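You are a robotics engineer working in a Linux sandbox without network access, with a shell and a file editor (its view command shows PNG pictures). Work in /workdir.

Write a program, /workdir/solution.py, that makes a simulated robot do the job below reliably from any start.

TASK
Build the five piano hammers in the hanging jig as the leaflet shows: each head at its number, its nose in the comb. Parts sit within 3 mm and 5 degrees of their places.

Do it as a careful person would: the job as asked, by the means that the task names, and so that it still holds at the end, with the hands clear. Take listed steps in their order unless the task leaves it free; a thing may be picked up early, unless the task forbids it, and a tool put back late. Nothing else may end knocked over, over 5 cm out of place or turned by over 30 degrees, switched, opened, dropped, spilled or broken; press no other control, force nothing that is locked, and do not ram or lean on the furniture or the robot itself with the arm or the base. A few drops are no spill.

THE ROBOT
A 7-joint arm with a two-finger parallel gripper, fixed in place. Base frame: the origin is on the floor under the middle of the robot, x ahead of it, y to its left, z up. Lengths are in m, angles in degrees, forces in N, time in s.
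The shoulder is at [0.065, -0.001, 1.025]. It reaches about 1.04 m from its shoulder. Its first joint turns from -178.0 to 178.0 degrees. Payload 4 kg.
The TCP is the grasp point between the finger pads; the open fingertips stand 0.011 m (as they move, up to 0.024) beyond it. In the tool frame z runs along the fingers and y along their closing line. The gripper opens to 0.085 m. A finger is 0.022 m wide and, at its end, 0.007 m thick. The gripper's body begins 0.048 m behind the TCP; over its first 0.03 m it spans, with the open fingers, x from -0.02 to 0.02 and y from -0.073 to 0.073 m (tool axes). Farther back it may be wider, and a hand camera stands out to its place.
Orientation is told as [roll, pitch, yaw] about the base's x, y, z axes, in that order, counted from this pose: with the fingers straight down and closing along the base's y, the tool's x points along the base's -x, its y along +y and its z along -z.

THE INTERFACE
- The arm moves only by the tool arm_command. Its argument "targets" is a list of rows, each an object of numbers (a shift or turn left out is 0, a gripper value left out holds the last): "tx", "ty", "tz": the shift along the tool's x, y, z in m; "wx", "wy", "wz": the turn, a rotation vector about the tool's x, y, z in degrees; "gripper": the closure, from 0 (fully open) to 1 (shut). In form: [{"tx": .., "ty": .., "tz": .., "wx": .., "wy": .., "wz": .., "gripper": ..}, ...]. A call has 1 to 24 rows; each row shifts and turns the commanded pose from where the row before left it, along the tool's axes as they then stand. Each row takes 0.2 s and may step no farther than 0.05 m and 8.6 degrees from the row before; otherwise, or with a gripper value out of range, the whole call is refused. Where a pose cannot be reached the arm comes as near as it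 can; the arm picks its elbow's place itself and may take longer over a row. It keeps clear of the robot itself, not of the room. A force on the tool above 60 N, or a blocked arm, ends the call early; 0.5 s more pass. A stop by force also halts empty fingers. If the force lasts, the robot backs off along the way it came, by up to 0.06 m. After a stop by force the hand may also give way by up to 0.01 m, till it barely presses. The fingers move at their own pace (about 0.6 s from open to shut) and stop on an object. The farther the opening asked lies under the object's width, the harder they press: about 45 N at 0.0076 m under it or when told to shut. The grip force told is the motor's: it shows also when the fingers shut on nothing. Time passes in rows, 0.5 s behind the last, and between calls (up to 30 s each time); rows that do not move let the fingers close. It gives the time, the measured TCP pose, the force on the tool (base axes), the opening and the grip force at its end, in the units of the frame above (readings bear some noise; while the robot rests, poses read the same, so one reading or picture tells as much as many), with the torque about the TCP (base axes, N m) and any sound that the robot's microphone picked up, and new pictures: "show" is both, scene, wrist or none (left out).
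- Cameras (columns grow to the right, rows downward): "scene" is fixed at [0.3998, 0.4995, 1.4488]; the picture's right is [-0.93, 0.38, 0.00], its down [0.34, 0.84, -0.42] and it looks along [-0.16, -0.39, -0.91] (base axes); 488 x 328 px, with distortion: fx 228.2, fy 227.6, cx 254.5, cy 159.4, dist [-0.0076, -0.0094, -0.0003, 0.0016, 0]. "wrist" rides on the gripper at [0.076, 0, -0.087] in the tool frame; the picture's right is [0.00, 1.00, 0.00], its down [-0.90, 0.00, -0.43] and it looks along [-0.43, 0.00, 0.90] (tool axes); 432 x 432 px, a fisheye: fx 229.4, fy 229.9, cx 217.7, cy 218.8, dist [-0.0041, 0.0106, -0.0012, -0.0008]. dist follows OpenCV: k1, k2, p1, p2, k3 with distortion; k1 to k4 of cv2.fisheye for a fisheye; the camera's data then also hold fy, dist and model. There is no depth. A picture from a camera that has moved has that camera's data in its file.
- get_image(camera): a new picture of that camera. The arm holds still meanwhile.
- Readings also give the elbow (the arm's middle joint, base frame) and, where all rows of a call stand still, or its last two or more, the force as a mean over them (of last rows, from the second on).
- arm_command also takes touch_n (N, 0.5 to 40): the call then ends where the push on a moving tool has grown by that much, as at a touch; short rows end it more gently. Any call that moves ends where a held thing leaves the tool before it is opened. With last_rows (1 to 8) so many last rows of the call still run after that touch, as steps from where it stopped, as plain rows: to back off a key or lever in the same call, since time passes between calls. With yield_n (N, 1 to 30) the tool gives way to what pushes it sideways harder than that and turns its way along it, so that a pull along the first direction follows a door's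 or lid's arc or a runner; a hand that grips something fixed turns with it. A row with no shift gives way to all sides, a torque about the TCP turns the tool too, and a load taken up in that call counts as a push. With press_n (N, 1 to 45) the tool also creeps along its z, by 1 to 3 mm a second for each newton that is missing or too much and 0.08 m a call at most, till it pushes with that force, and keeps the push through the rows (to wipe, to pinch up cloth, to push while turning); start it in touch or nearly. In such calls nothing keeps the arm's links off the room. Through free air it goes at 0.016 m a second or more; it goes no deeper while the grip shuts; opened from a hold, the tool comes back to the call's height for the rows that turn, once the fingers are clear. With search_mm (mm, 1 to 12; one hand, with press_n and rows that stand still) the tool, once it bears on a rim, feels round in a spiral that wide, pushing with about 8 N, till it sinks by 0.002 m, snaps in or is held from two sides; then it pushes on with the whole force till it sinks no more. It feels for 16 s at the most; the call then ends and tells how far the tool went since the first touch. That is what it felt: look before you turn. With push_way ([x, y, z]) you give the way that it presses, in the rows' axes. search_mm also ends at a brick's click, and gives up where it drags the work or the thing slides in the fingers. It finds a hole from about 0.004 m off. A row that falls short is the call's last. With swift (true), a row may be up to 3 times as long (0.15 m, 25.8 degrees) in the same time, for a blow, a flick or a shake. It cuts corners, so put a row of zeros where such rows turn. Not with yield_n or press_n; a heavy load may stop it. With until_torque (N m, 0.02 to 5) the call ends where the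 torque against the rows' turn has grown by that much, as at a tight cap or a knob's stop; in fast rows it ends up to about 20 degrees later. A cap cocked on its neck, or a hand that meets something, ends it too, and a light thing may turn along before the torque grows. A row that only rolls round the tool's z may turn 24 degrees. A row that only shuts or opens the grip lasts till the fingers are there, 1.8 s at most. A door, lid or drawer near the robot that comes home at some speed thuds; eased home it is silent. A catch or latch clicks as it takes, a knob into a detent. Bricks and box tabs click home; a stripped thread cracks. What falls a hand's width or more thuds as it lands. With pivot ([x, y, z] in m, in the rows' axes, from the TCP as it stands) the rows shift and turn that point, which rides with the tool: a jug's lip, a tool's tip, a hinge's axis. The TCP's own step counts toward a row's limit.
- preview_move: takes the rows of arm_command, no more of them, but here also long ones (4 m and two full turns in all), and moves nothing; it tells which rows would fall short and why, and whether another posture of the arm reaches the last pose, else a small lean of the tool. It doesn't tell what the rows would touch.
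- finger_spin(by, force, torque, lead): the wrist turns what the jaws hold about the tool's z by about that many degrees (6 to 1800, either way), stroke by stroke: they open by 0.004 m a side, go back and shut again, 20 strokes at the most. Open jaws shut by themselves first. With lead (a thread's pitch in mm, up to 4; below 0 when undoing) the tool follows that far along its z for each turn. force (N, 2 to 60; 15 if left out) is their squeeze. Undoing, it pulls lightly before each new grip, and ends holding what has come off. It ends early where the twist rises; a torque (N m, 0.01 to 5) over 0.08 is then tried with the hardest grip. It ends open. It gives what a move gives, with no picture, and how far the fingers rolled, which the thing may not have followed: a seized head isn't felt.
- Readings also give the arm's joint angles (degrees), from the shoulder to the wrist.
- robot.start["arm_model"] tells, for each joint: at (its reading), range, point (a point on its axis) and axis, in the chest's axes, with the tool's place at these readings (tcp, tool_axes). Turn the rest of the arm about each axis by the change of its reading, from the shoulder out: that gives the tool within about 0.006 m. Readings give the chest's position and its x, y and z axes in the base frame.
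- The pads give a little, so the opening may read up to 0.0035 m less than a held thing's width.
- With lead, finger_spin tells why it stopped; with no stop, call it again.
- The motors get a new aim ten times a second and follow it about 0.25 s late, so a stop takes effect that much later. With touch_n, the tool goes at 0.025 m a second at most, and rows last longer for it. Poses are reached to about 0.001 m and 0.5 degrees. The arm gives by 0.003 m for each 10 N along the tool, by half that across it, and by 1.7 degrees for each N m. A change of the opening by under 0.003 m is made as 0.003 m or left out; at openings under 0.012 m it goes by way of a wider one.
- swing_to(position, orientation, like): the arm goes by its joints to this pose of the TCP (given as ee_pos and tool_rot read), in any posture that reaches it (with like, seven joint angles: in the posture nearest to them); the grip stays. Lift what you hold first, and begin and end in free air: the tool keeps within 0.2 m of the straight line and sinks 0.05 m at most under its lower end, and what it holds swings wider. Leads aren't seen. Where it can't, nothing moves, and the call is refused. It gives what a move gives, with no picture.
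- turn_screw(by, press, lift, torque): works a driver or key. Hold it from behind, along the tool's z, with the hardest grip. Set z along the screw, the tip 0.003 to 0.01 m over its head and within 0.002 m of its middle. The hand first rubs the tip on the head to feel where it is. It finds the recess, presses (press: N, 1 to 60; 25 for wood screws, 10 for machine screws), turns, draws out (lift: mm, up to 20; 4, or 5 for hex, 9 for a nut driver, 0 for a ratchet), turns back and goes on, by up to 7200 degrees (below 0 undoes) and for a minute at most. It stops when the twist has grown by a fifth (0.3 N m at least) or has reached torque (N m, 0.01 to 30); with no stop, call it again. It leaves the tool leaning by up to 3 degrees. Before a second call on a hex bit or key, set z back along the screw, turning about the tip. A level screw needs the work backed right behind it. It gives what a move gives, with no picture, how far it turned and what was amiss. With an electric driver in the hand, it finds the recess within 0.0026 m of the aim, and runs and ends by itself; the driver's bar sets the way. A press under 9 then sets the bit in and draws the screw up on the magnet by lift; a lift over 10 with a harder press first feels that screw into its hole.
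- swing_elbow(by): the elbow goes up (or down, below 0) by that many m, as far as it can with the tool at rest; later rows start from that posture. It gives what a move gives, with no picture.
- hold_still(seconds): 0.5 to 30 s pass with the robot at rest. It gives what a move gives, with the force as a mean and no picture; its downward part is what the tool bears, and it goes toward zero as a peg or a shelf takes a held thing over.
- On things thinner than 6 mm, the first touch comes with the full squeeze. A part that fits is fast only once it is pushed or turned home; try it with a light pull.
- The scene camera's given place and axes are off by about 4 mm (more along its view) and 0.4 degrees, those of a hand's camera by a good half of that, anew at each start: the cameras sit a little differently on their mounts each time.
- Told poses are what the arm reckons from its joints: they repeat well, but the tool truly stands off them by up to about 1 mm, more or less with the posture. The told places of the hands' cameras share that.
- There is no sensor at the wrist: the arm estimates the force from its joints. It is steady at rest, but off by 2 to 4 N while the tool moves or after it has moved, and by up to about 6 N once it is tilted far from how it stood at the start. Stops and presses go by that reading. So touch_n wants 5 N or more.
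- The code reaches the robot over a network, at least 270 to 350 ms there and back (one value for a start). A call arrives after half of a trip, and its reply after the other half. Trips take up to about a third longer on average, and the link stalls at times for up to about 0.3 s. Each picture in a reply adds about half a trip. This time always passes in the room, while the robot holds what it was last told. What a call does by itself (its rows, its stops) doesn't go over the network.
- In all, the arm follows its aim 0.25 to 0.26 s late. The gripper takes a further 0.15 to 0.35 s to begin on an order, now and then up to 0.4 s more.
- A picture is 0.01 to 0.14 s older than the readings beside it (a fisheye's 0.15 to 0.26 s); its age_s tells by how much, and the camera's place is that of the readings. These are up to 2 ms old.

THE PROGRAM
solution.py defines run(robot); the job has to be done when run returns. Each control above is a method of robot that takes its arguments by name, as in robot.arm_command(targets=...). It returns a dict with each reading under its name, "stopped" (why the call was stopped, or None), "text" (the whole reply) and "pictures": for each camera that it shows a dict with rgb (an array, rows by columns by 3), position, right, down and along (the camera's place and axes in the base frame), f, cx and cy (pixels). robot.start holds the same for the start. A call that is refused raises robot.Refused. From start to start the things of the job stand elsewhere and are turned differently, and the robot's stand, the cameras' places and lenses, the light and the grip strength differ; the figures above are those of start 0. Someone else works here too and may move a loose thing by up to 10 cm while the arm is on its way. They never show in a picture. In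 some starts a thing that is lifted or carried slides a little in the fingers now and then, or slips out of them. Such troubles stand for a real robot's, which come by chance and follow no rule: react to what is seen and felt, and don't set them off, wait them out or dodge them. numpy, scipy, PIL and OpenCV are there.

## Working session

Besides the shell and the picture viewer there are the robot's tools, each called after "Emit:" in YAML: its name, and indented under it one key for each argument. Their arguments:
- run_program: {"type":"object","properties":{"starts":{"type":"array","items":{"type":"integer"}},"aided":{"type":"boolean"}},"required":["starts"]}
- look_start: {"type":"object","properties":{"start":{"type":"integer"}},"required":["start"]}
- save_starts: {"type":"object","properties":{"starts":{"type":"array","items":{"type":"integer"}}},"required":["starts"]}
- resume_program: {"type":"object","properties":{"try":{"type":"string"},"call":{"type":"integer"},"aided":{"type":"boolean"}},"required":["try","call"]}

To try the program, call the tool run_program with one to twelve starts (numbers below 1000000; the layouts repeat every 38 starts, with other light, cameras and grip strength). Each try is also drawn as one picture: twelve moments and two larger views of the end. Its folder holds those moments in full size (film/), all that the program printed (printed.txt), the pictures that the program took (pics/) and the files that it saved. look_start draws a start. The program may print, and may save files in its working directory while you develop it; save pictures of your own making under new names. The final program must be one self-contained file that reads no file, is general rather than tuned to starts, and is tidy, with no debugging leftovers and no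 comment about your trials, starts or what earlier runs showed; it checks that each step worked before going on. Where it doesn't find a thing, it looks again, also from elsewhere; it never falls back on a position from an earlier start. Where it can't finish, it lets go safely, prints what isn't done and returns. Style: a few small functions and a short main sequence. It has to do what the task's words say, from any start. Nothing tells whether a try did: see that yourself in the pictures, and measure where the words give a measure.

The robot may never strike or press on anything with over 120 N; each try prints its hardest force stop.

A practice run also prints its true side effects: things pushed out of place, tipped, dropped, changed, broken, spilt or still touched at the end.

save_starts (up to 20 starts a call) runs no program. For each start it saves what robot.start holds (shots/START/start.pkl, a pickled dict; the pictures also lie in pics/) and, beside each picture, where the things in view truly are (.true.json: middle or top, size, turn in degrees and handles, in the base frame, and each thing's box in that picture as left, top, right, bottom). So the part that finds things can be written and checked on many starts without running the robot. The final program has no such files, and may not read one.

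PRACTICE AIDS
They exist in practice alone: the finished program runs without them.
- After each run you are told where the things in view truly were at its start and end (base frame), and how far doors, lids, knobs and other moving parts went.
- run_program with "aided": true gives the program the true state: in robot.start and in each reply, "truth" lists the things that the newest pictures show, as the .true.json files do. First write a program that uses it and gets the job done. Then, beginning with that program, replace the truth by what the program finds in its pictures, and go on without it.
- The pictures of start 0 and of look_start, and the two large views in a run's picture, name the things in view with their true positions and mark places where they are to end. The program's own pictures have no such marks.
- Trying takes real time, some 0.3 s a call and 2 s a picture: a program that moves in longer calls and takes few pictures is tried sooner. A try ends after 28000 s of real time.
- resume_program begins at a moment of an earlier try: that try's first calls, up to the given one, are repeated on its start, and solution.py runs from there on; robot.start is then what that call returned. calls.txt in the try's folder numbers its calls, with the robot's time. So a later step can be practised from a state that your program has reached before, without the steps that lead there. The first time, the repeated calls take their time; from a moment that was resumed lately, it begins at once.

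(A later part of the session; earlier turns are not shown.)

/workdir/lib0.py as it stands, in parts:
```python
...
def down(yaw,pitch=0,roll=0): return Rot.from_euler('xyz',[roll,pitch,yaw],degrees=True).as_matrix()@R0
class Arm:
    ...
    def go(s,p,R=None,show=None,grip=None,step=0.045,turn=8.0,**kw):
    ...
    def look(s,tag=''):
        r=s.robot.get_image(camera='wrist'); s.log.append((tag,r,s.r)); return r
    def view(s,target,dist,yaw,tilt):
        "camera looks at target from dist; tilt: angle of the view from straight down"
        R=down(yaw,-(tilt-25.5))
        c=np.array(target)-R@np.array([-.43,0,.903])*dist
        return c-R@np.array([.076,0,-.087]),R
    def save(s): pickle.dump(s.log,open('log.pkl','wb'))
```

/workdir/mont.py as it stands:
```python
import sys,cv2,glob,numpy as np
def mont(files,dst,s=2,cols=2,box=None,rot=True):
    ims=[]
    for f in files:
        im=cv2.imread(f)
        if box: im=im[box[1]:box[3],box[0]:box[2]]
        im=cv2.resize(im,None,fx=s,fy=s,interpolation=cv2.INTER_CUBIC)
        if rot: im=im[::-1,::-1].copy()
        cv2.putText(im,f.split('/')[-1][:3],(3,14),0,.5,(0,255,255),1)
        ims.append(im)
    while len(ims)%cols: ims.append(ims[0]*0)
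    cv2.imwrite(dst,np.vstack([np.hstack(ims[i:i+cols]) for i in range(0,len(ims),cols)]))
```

View /workdir/v/a.png

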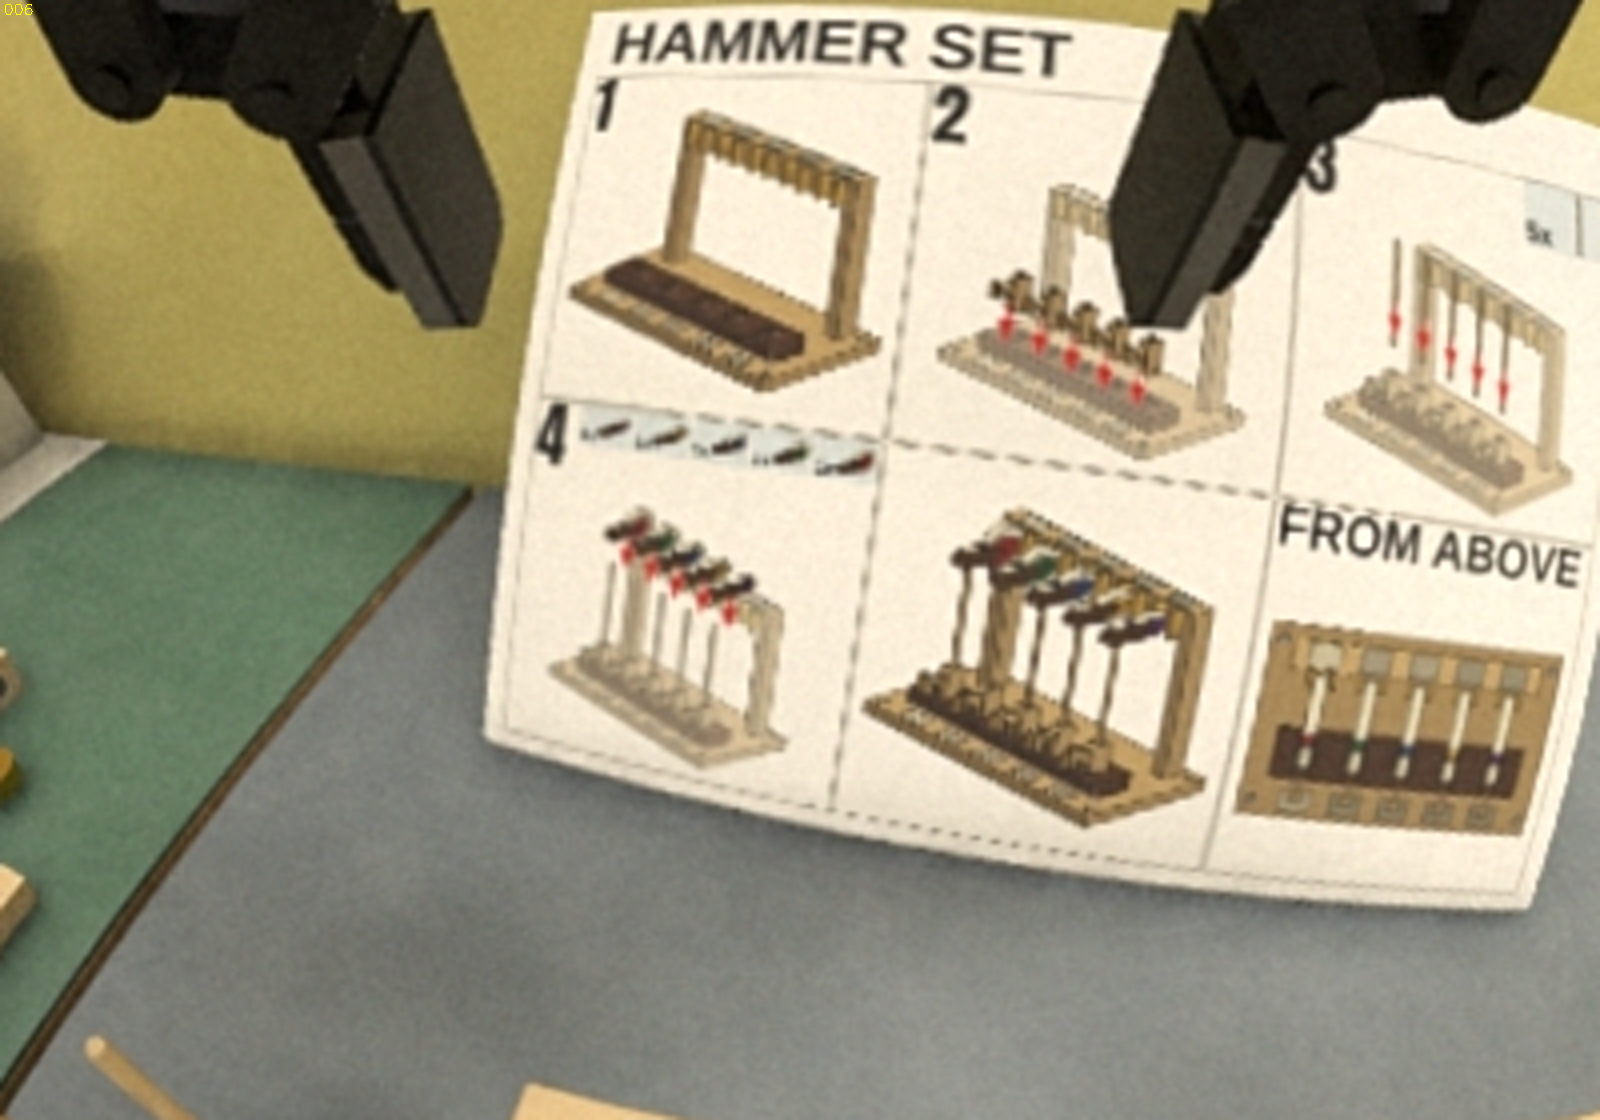

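View /workdir/v/b.png

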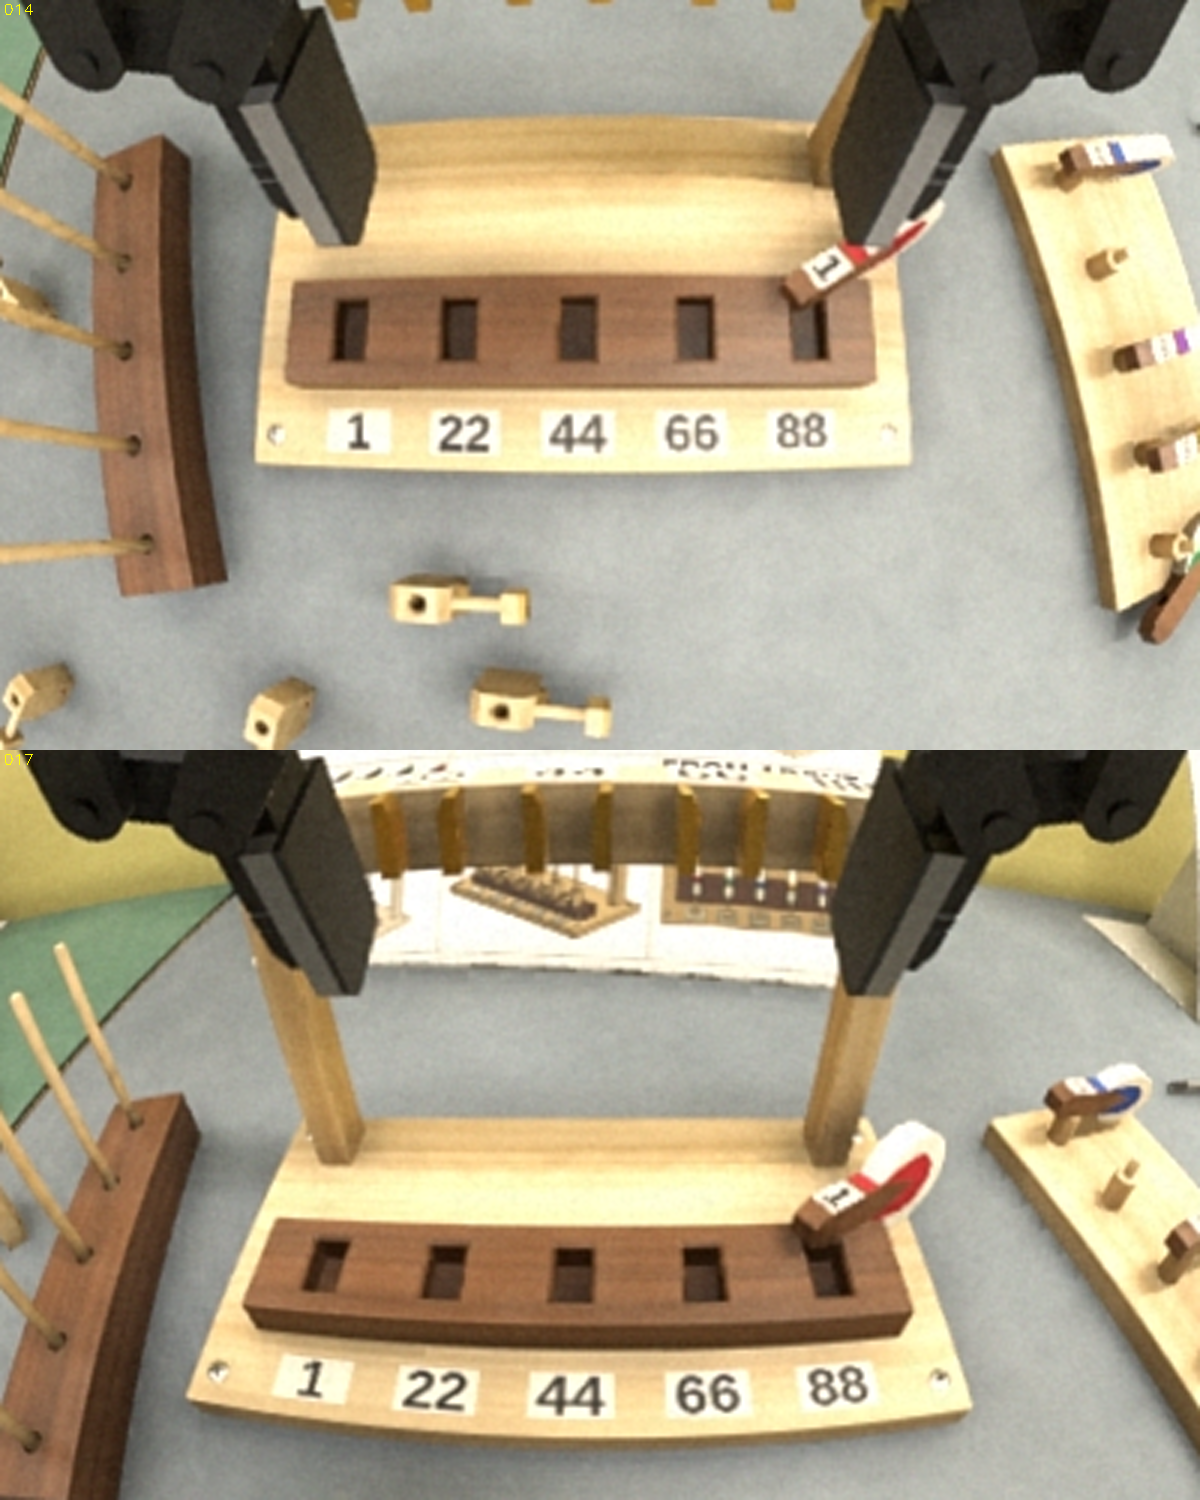

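View /workdir/v/c.png

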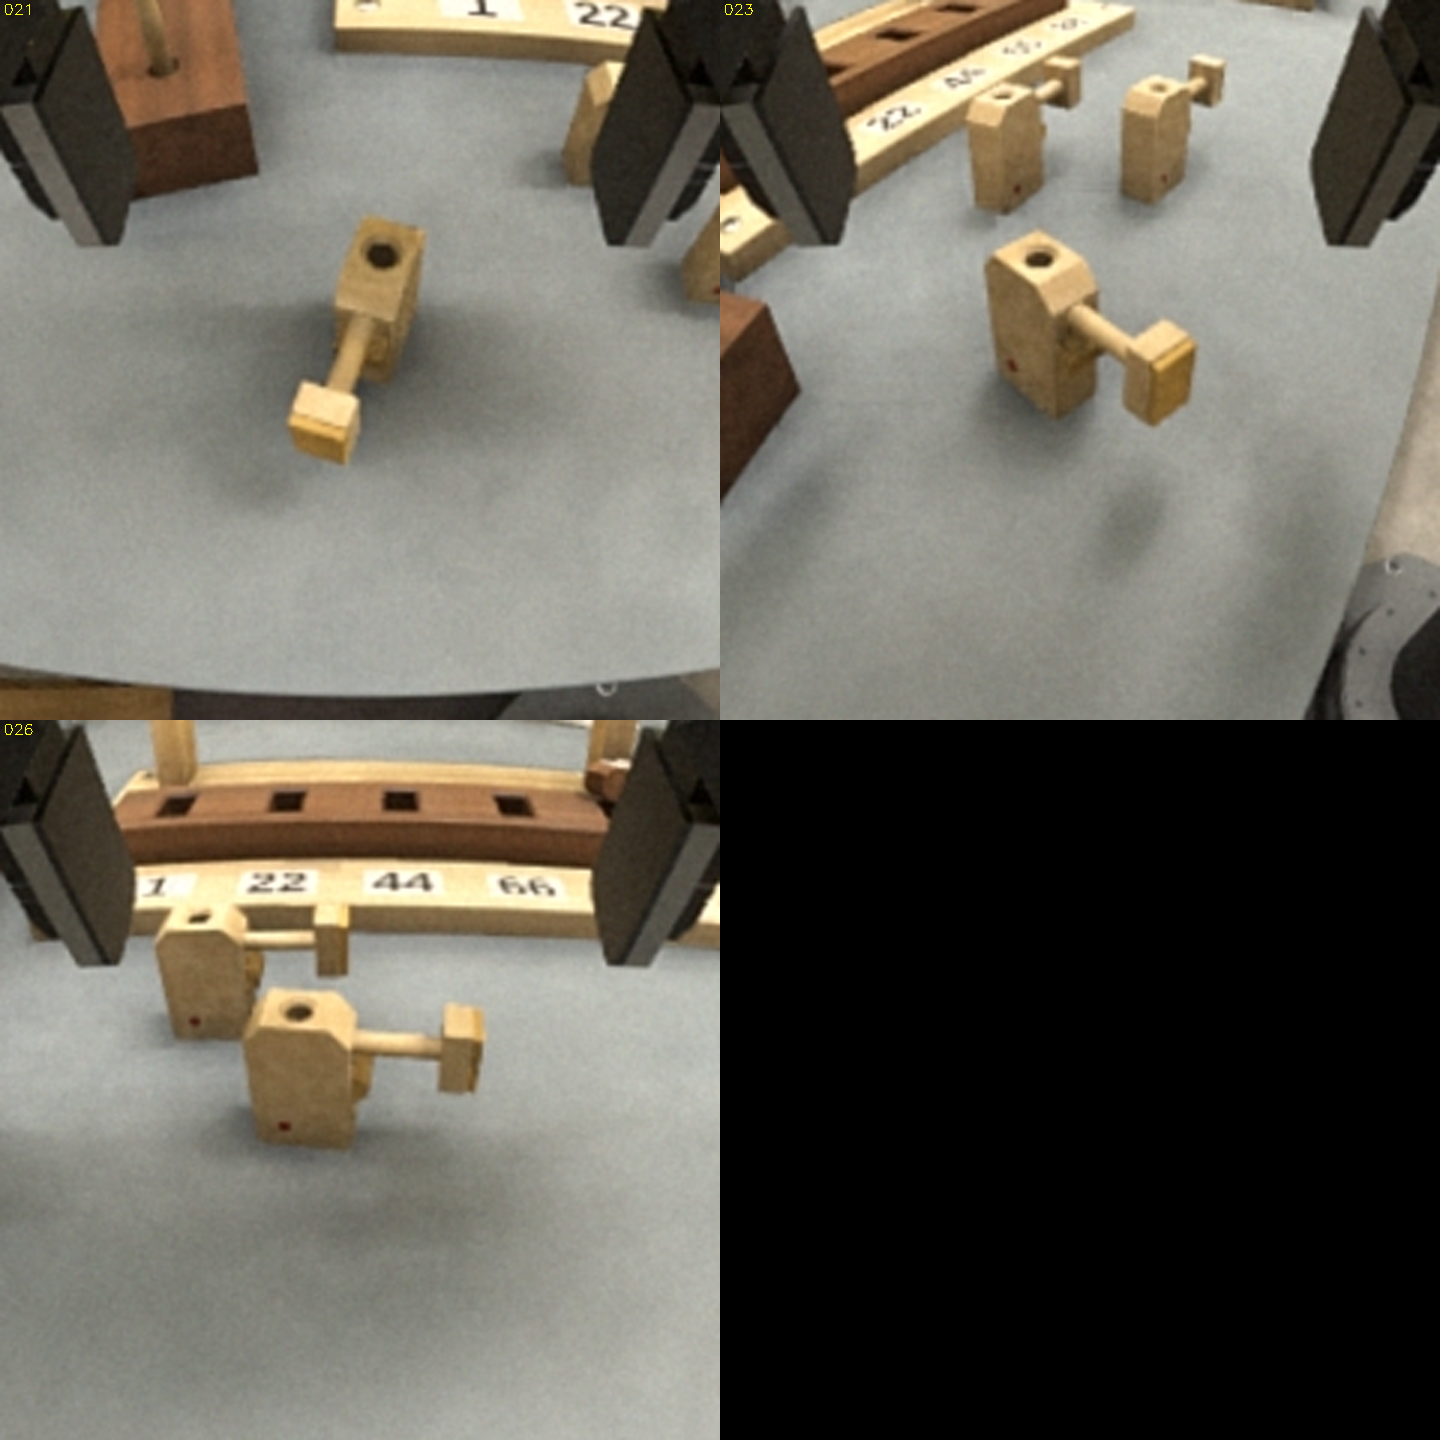

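View /workdir/v/d.png

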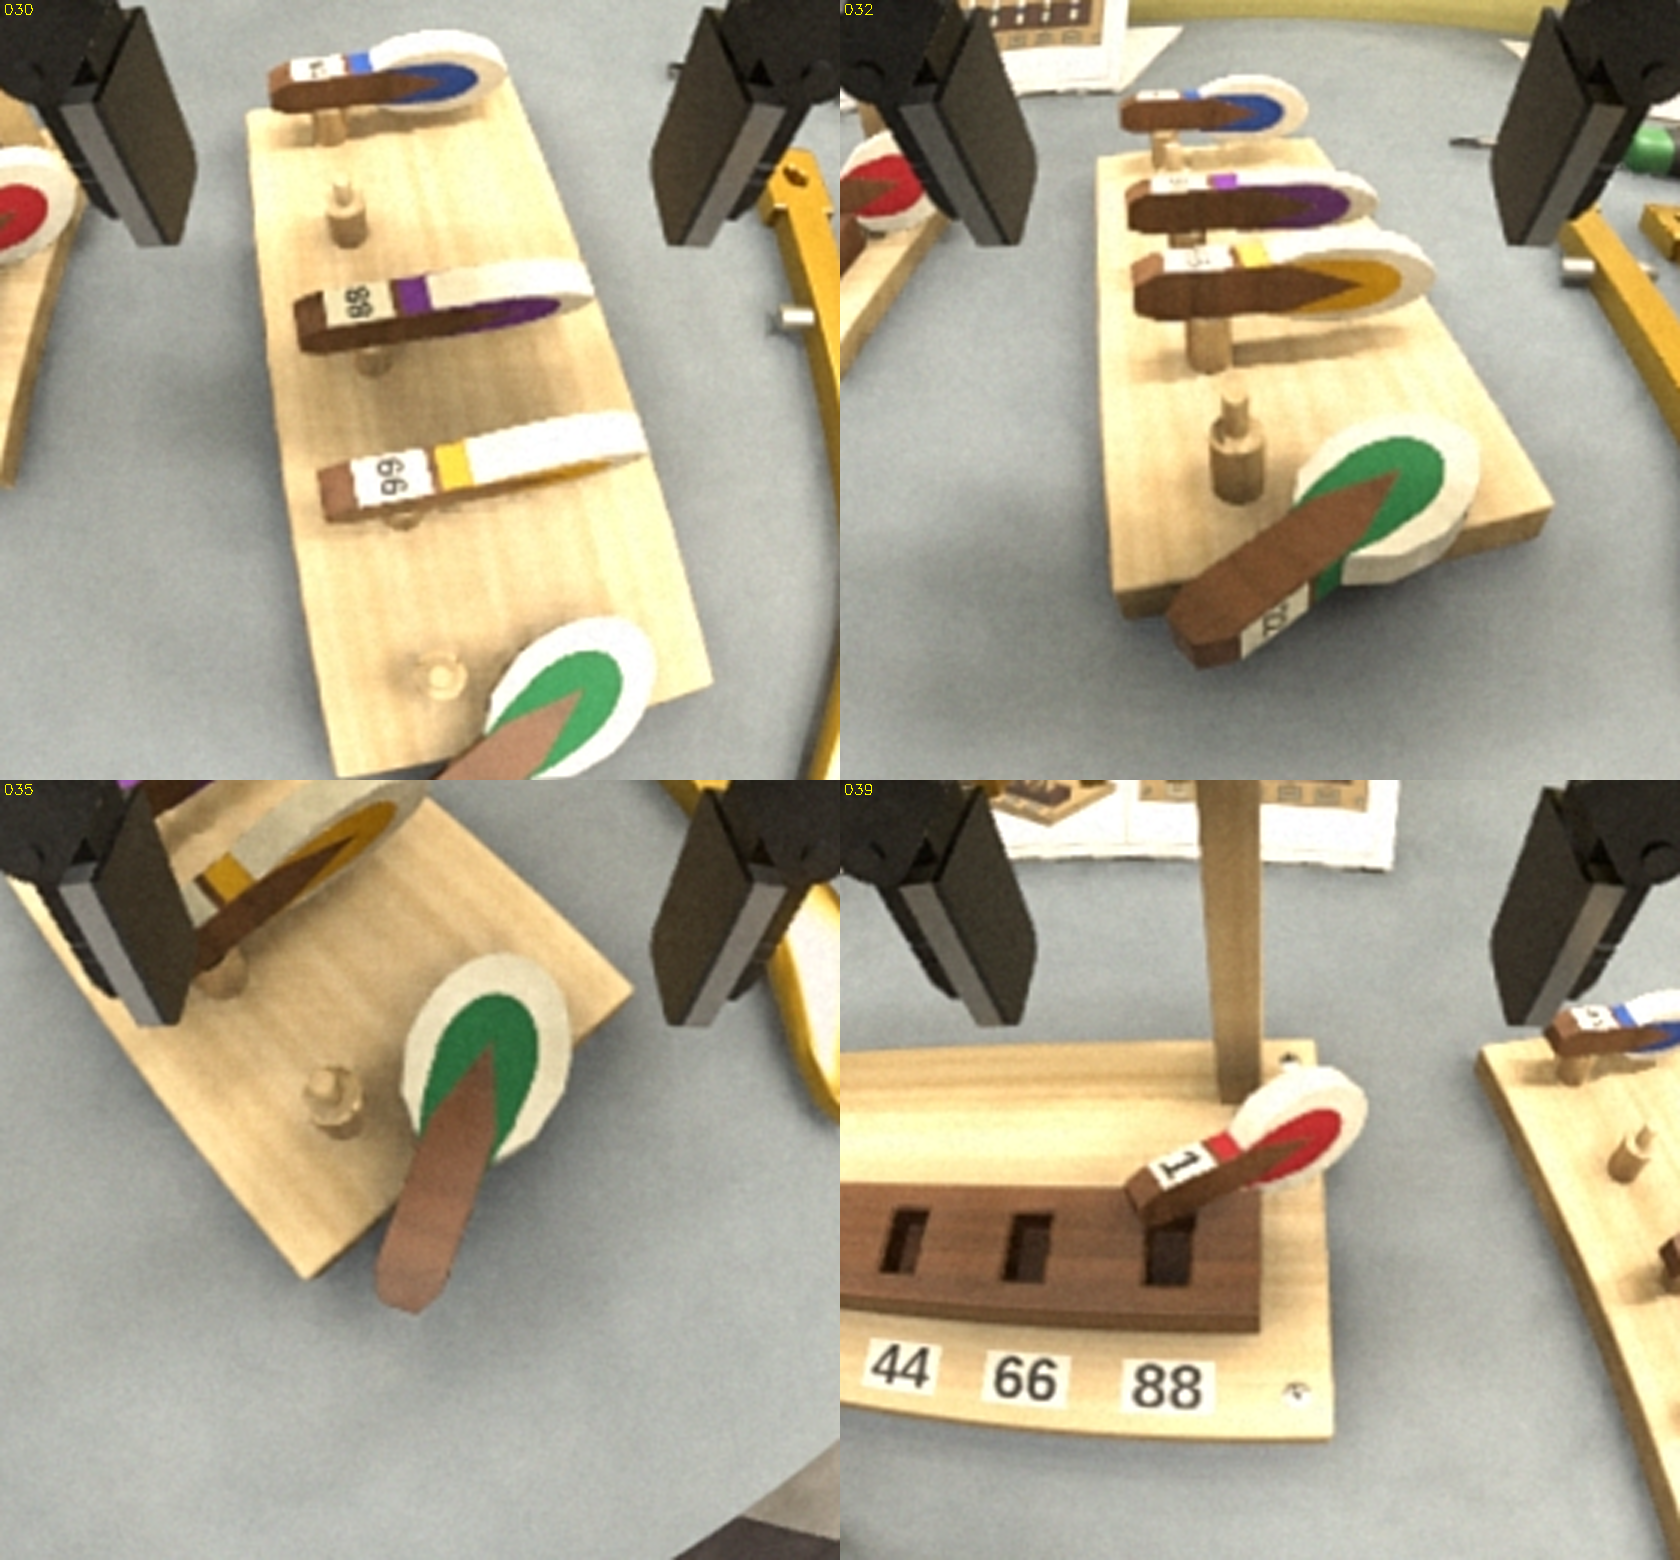

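```bash
cd /workdir; python3 -c "
from mont import *
F=sorted(glob.glob('runs/004_start0/pics/*wrist.png'))
mont(F[3:5],'v/a.png',4,1,(60,130,360,400))
"
```

```text
(no output)
```

View /workdir/v/a.png

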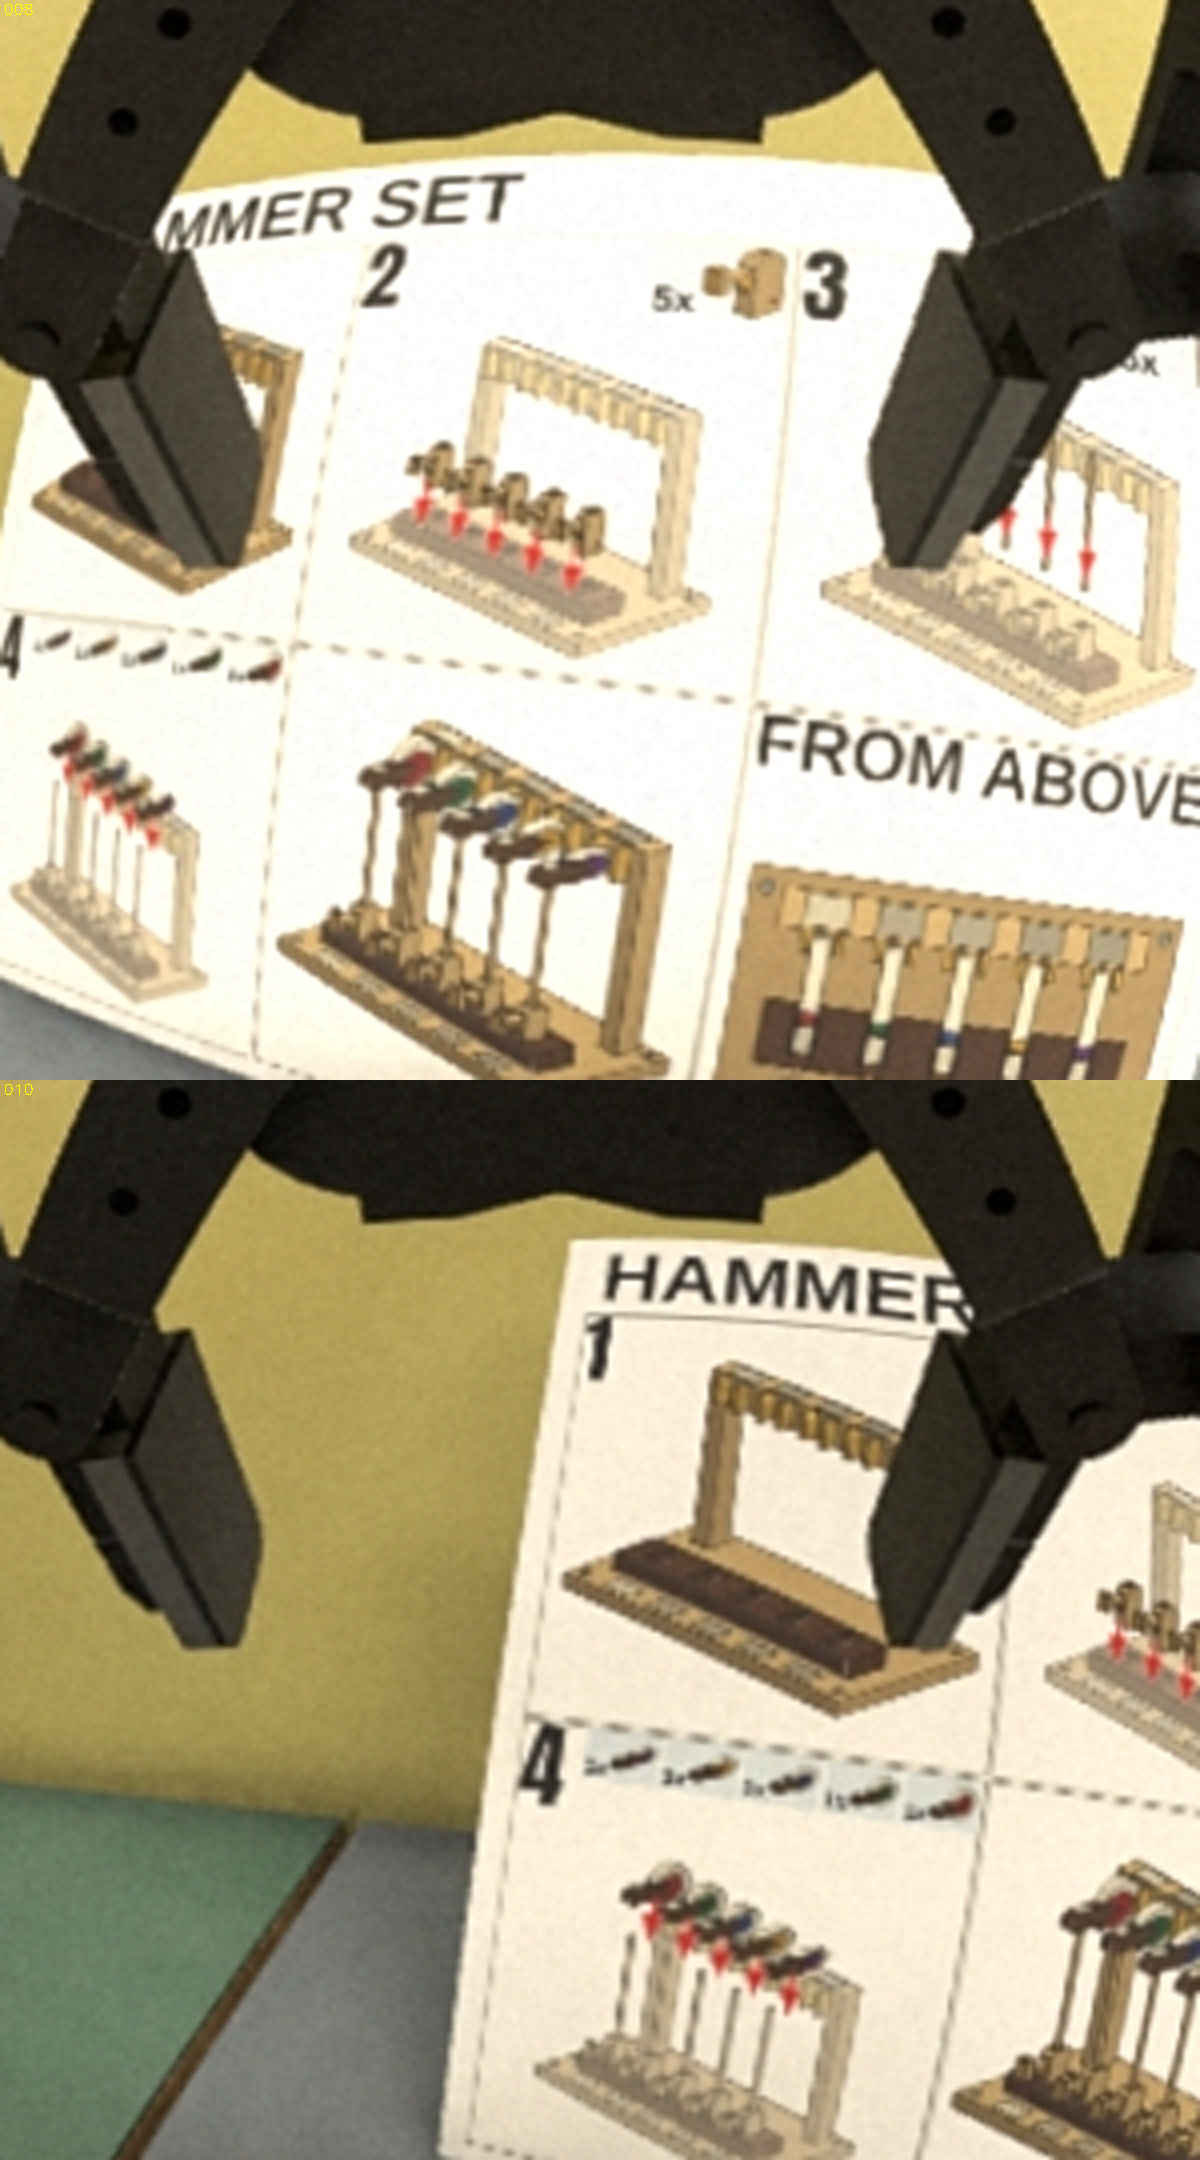

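View /workdir/runs/004_start0/film.png

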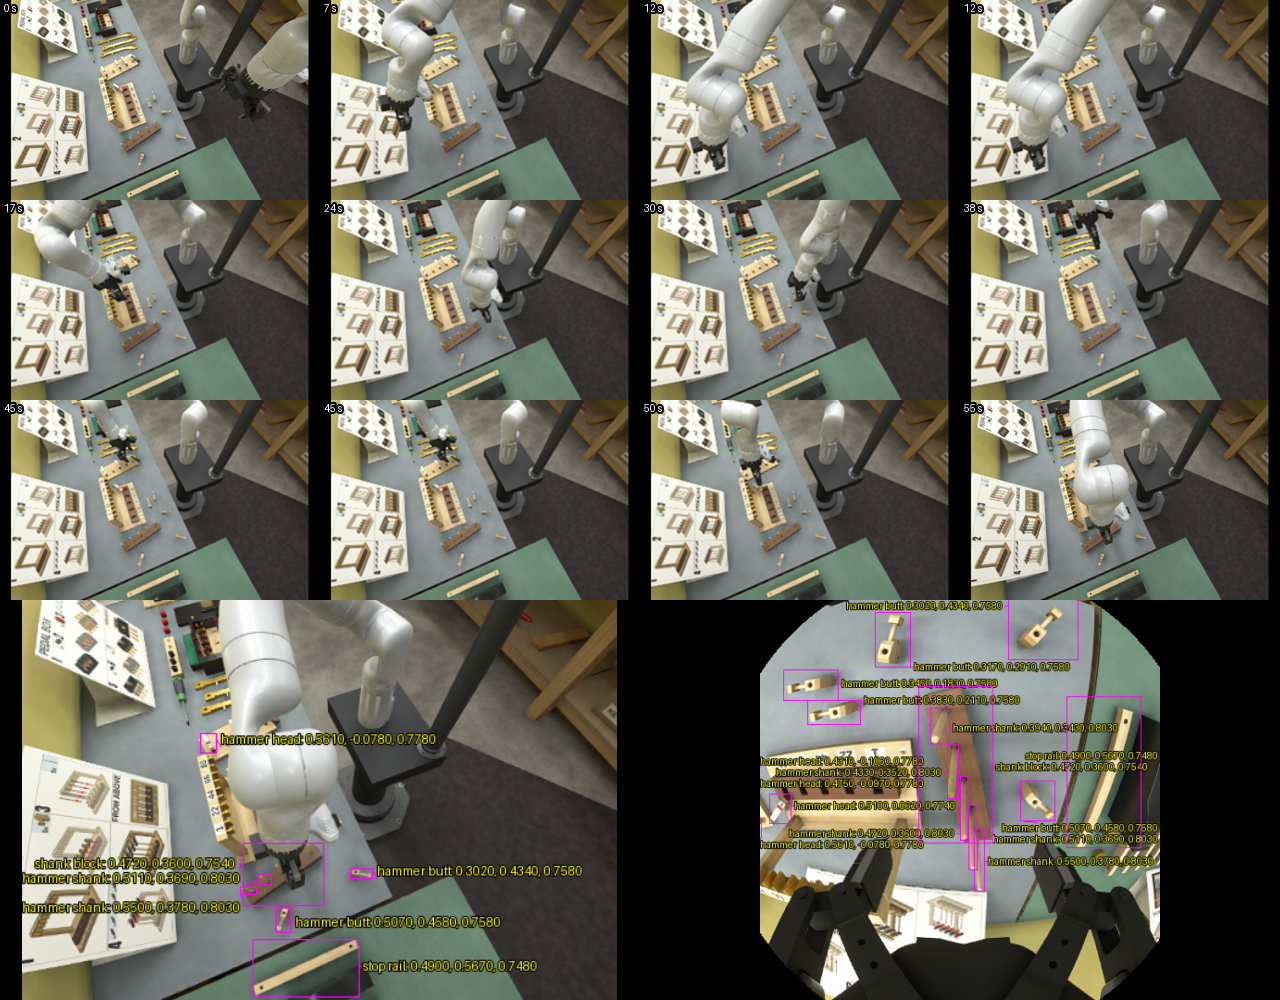

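```bash
cd /workdir; cat lib0.py > solution.py; cat >> solution.py <<'E'
def run(robot):
    a=Arm(robot)
    a.go([.35,.3,1.07],down(0))
    def v(t,d,yaw,tilt,tag=''):
        p,R=a.view(t,d,yaw,tilt); a.go(p,R); a.go(p,R); return a.look(tag)
    J=[.47,.16,.76]
    for yaw,tilt,d in [(0,20,.33),(-45,30,.34),(-90,30,.34),(-135,25,.36),(-180,15,.36),(-225,25,.36),(-270,30,.36),(-200,0,.36),(-130,0,.36),(-60,0,.36),(0,0,.34)]:
        v(J,d,yaw,tilt,'jig')
    C=[.53,.16,.89]
    v(C,.17,0,25,'comb'); v(C,.17,-50,35,'comb'); v(C,.17,0,55,'comb')
    a.go([.43,.2,1.0],down(0))
    v([.455,.2,.76],.16,0,25,'pocket')
    v([.455,.2,.76],.16,0,45,'pocket')
    a.go([.33,.3,.95],down(0))
    B=[.317,.295,.762]
    for yaw,tilt in [(-20,20),(-60,45),(-108,45),(-150,30)]:
        v(B,.15,yaw,tilt,'butt')
    a.go([.3,.42,.95],down(-90))
    B=[.302,.436,.762]
    for yaw,tilt in [(-36,60),(-80,60),(-126,55),(-170,45),(-216,45),(-216,10)]:
        v(B,.15,yaw,tilt,'butt')
    a.go([.33,.3,1.],down(-90))
    a.go([.37,-.1,1.],down(-90))
    H=[.368,-.114,.76]
    for yaw,tilt,d in [(-60,0,.19),(-60,30,.17),(-120,45,.17),(-160,55,.19),(-200,35,.18)]:
        v(H,d,yaw,tilt,'h22')
    a.go([.45,-.1,.97],down(-170))
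    H=[.49,-.09,.78]
    for yaw,tilt,d in [(-170,40,.18),(-120,30,.18),(-80,30,.18)]:
        v(H,d,yaw,tilt,'board')
    a.save()
E
```

```text
(no output)
```

Emit:
run_program:
  starts: [0]
  aided: true

```text
start 0: the program ran to its end; ended at 144 s after 109 calls; force stops 0; side effects: none; picture: runs/005_start0/film.png
truly, at the start (base frame, m): hammer butt middle [0.345, 0.183, 0.758], turned -6.0 degrees; hammer shank middle [0.394, 0.343, 0.803], turned -77.0 degrees; hammer head middle [0.51, 0.062, 0.774], turned -147.0 degrees; hammer butt middle [0.317, 0.291, 0.758], turned -108.0 degrees; hammer shank middle [0.433, 0.352, 0.803], turned -77.0 degrees; hammer head middle [0.368, -0.114, 0.759], turned 118.0 degrees; hammer butt middle [0.302, 0.434, 0.758], turned -126.0 degrees; hammer shank middle [0.472, 0.36, 0.803], turned -77.0 degrees; hammer head middle [0.561, -0.078, 0.778], turned -168.0 degrees; hammer butt middle [0.507, 0.458, 0.758], turned 141.0 degrees; hammer shank middle [0.511, 0.369, 0.803], turned -77.0 degrees; hammer head middle [0.432, -0.105, 0.778], turned -168.0 degrees; hammer butt middle [0.383, 0.211, 0.758], turned 0.0 degrees; hammer shank middle [0.55, 0.378, 0.803], turned -77.0 degrees; hammer head middle [0.475, -0.096, 0.778], turned -168.0 degrees
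truly, at the end (base frame, m): hammer butt middle [0.345, 0.183, 0.758], turned -6.0 degrees; hammer head middle [0.51, 0.062, 0.774], turned -147.0 degrees; hammer butt middle [0.317, 0.291, 0.758], turned -108.0 degrees; hammer head middle [0.368, -0.114, 0.759], turned 118.0 degrees; hammer butt middle [0.302, 0.434, 0.758], turned -126.0 degrees; hammer head middle [0.561, -0.078, 0.778], turned -168.0 degrees; hammer butt middle [0.507, 0.458, 0.758], turned 141.0 degrees; hammer shank middle [0.511, 0.369, 0.803], turned -77.0 degrees; hammer head middle [0.432, -0.105, 0.778], turned -168.0 degrees; hammer butt middle [0.383, 0.211, 0.758], turned 0.0 degrees; hammer shank middle [0.55, 0.378, 0.803], turned -77.0 degrees; hammer head middle [0.475, -0.096, 0.778], turned -168.0 degrees; peg board middle [0.474, -0.095, 0.761], turned -78.0 degrees; soft pedal middle [0.441, -0.224, 0.748], turned -90.0 degrees; sustain pedal middle [0.419, -0.289, 0.748], turned -90.0 degrees; cross screwdriver middle [0.612, -0.295, 0.755], turned 90.0 degrees
one t 115.2
go [ 0.3836 -0.1411  0.8388] err [ 0.9 -0.7  0. ] [ 0.26 -0.06 -0.09] F [2.0, 0.4, -0.4] w 0.0851 J [-20.5, 39.3, 20.1, 101.0, -23.4, 68.4, 172.9] None t 116.9
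go [ 0.3668 -0.112   0.8265] err [ 0.4 -0.4  0.4] [-0.04 -0.14  0.01] F [0.2, 0.5, 0.3] w 0.0851 J [-2.3, 23.0, 19.4, 130.2, -11.1, 24.9, 150.0] None t 119.0
go [ 0.3668 -0.112   0.8265] err [ 0.3 -0.3  0.1] [0. 0. 0.] F [0.3, 0.4, 0.3] w 0.0851 J [-2.2, 23.1, 19.6, 130.1, -11.0, 25.0, 150.0] None t 120.1
go [ 0.3777 -0.0971  0.8237] err [ 0.6 -0.1 -0.1] [0.27 0.06 0.03] F [-0.1, 1.3, 1.5] w 0.0851 J [33.7, 38.5, 50.9, 120.9, -16.6, 40.4, 85.3] None t 123.0
go [ 0.3777 -0.0971  0.8237] err [ 0.5 -0.2  0.3] [0.27 0.06 0.23] F [-0.2, 1.2, 1.7] w 0.0851 J [33.7, 38.4, 50.9, 120.9, -16.5, 40.3, 85.5] None t 124.1
go [ 0.4118 -0.0981  0.8308] err [0.4 0.1 0.1] [-0.03  0.09 -0.  ] F [-0.2, -0.3, -0.4] w 0.0851 J [27.5, 55.2, 57.8, 96.2, -24.7, 74.1, 56.9] None t 126.6
go [ 0.4118 -0.0981  0.8308] err [0.3 0.1 0.1] [ 0.03 -0.09  0.  ] F [-0.1, -0.3, -0.2] w 0.0851 J [27.5, 55.1, 57.8, 96.3, -24.7, 74.0, 57.0] None t 127.6
go [ 0.381  -0.1187  0.8343] err [ 0.5 -0.5 -0.1] [ 0.21 -0.29 -0.05] F [-0.2, 0.1, 0.1] w 0.0851 J [21.9, 44.2, 65.7, 115.7, -42.6, 61.7, 46.5] None t 130.2
go [ 0.381  -0.1187  0.8343] err [ 0.6 -0.5 -0.2] [ 0.15 -0.16  0.17] F [0.2, 0.3, 0.3] w 0.0851 J [21.9, 44.2, 65.7, 115.6, -42.5, 61.7, 46.5] None t 131.2
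go [ 0.45 -0.1   0.97] err [ 0.6 -0.8  0.2] [ 0.1   0.02 -0.  ] F [1.1, 1.2, -1.6] w 0.0851 J [32.7, 28.8, 70.1, 102.0, -28.9, 70.0, 55.5] None t 133.5
go [ 0.51   -0.0865  0.8528] err [ 0.7 -0.1 -0.8] [0. 0. 0.] F [-0.3, -0.1, 0.4] w 0.0851 J [23.1, 53.1, 59.0, 86.4, -35.6, 77.0, 50.6] None t 135.0
go [ 0.51   -0.0865  0.8528] err [ 0.6 -0.1 -0.2] [ 0.03 -0.2   0.  ] F [-0.3, -0.2, 0.4] w 0.0851 J [23.2, 52.9, 59.0, 86.6, -35.6, 76.8, 50.6] None t 136.0
go [ 0.4937 -0.0837  0.8552] err [0.5 0.1 0.2] [ 0.09 -0.05 -0.  ] F [0.3, 0.7, 0.3] w 0.0851 J [22.3, 38.5, 47.2, 102.9, -28.9, 53.5, 96.6] None t 138.9
go [ 0.4937 -0.0837  0.8552] err [ 0.4  0.1 -0.1] [ 0.09 -0.05 -0.  ] F [0.2, 0.7, 0.3] w 0.0851 J [22.3, 38.5, 47.2, 102.9, -28.9, 53.5, 96.5] None t 139.9
go [ 0.4887 -0.0828  0.8552] err [ 0.2 -0.3  0.2] [0.1  0.02 0.1 ] F [1.3, -0.3, 1.6] w 0.0851 J [17.2, 33.3, 37.0, 106.9, -21.6, 45.6, 130.1] None t 142.3
go [ 0.4887 -0.0828  0.8552] err [ 0.3 -0.   0.3] [ 0.2   0.03 -0.  ] F [1.3, 0.0, 1.6] w 0.0851 J [17.1, 33.3, 37.0, 106.9, -21.7, 45.6, 130.1] None t 143.3
```

```bash
cd /workdir; python3 -c "
from mont import *
F=sorted(glob.glob('runs/005_start0/pics/*wrist.png'))[1:]
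print(len(F))
mont([F[i] for i in (0,2,4,10,11,12)],'v/a.png',2,3,(60,70,380,370))
mont([F[i] for i in (14,20,22,25,29,30)],'v/b.png',4,3,(140,140,300,290))
"
```

```text
34
```

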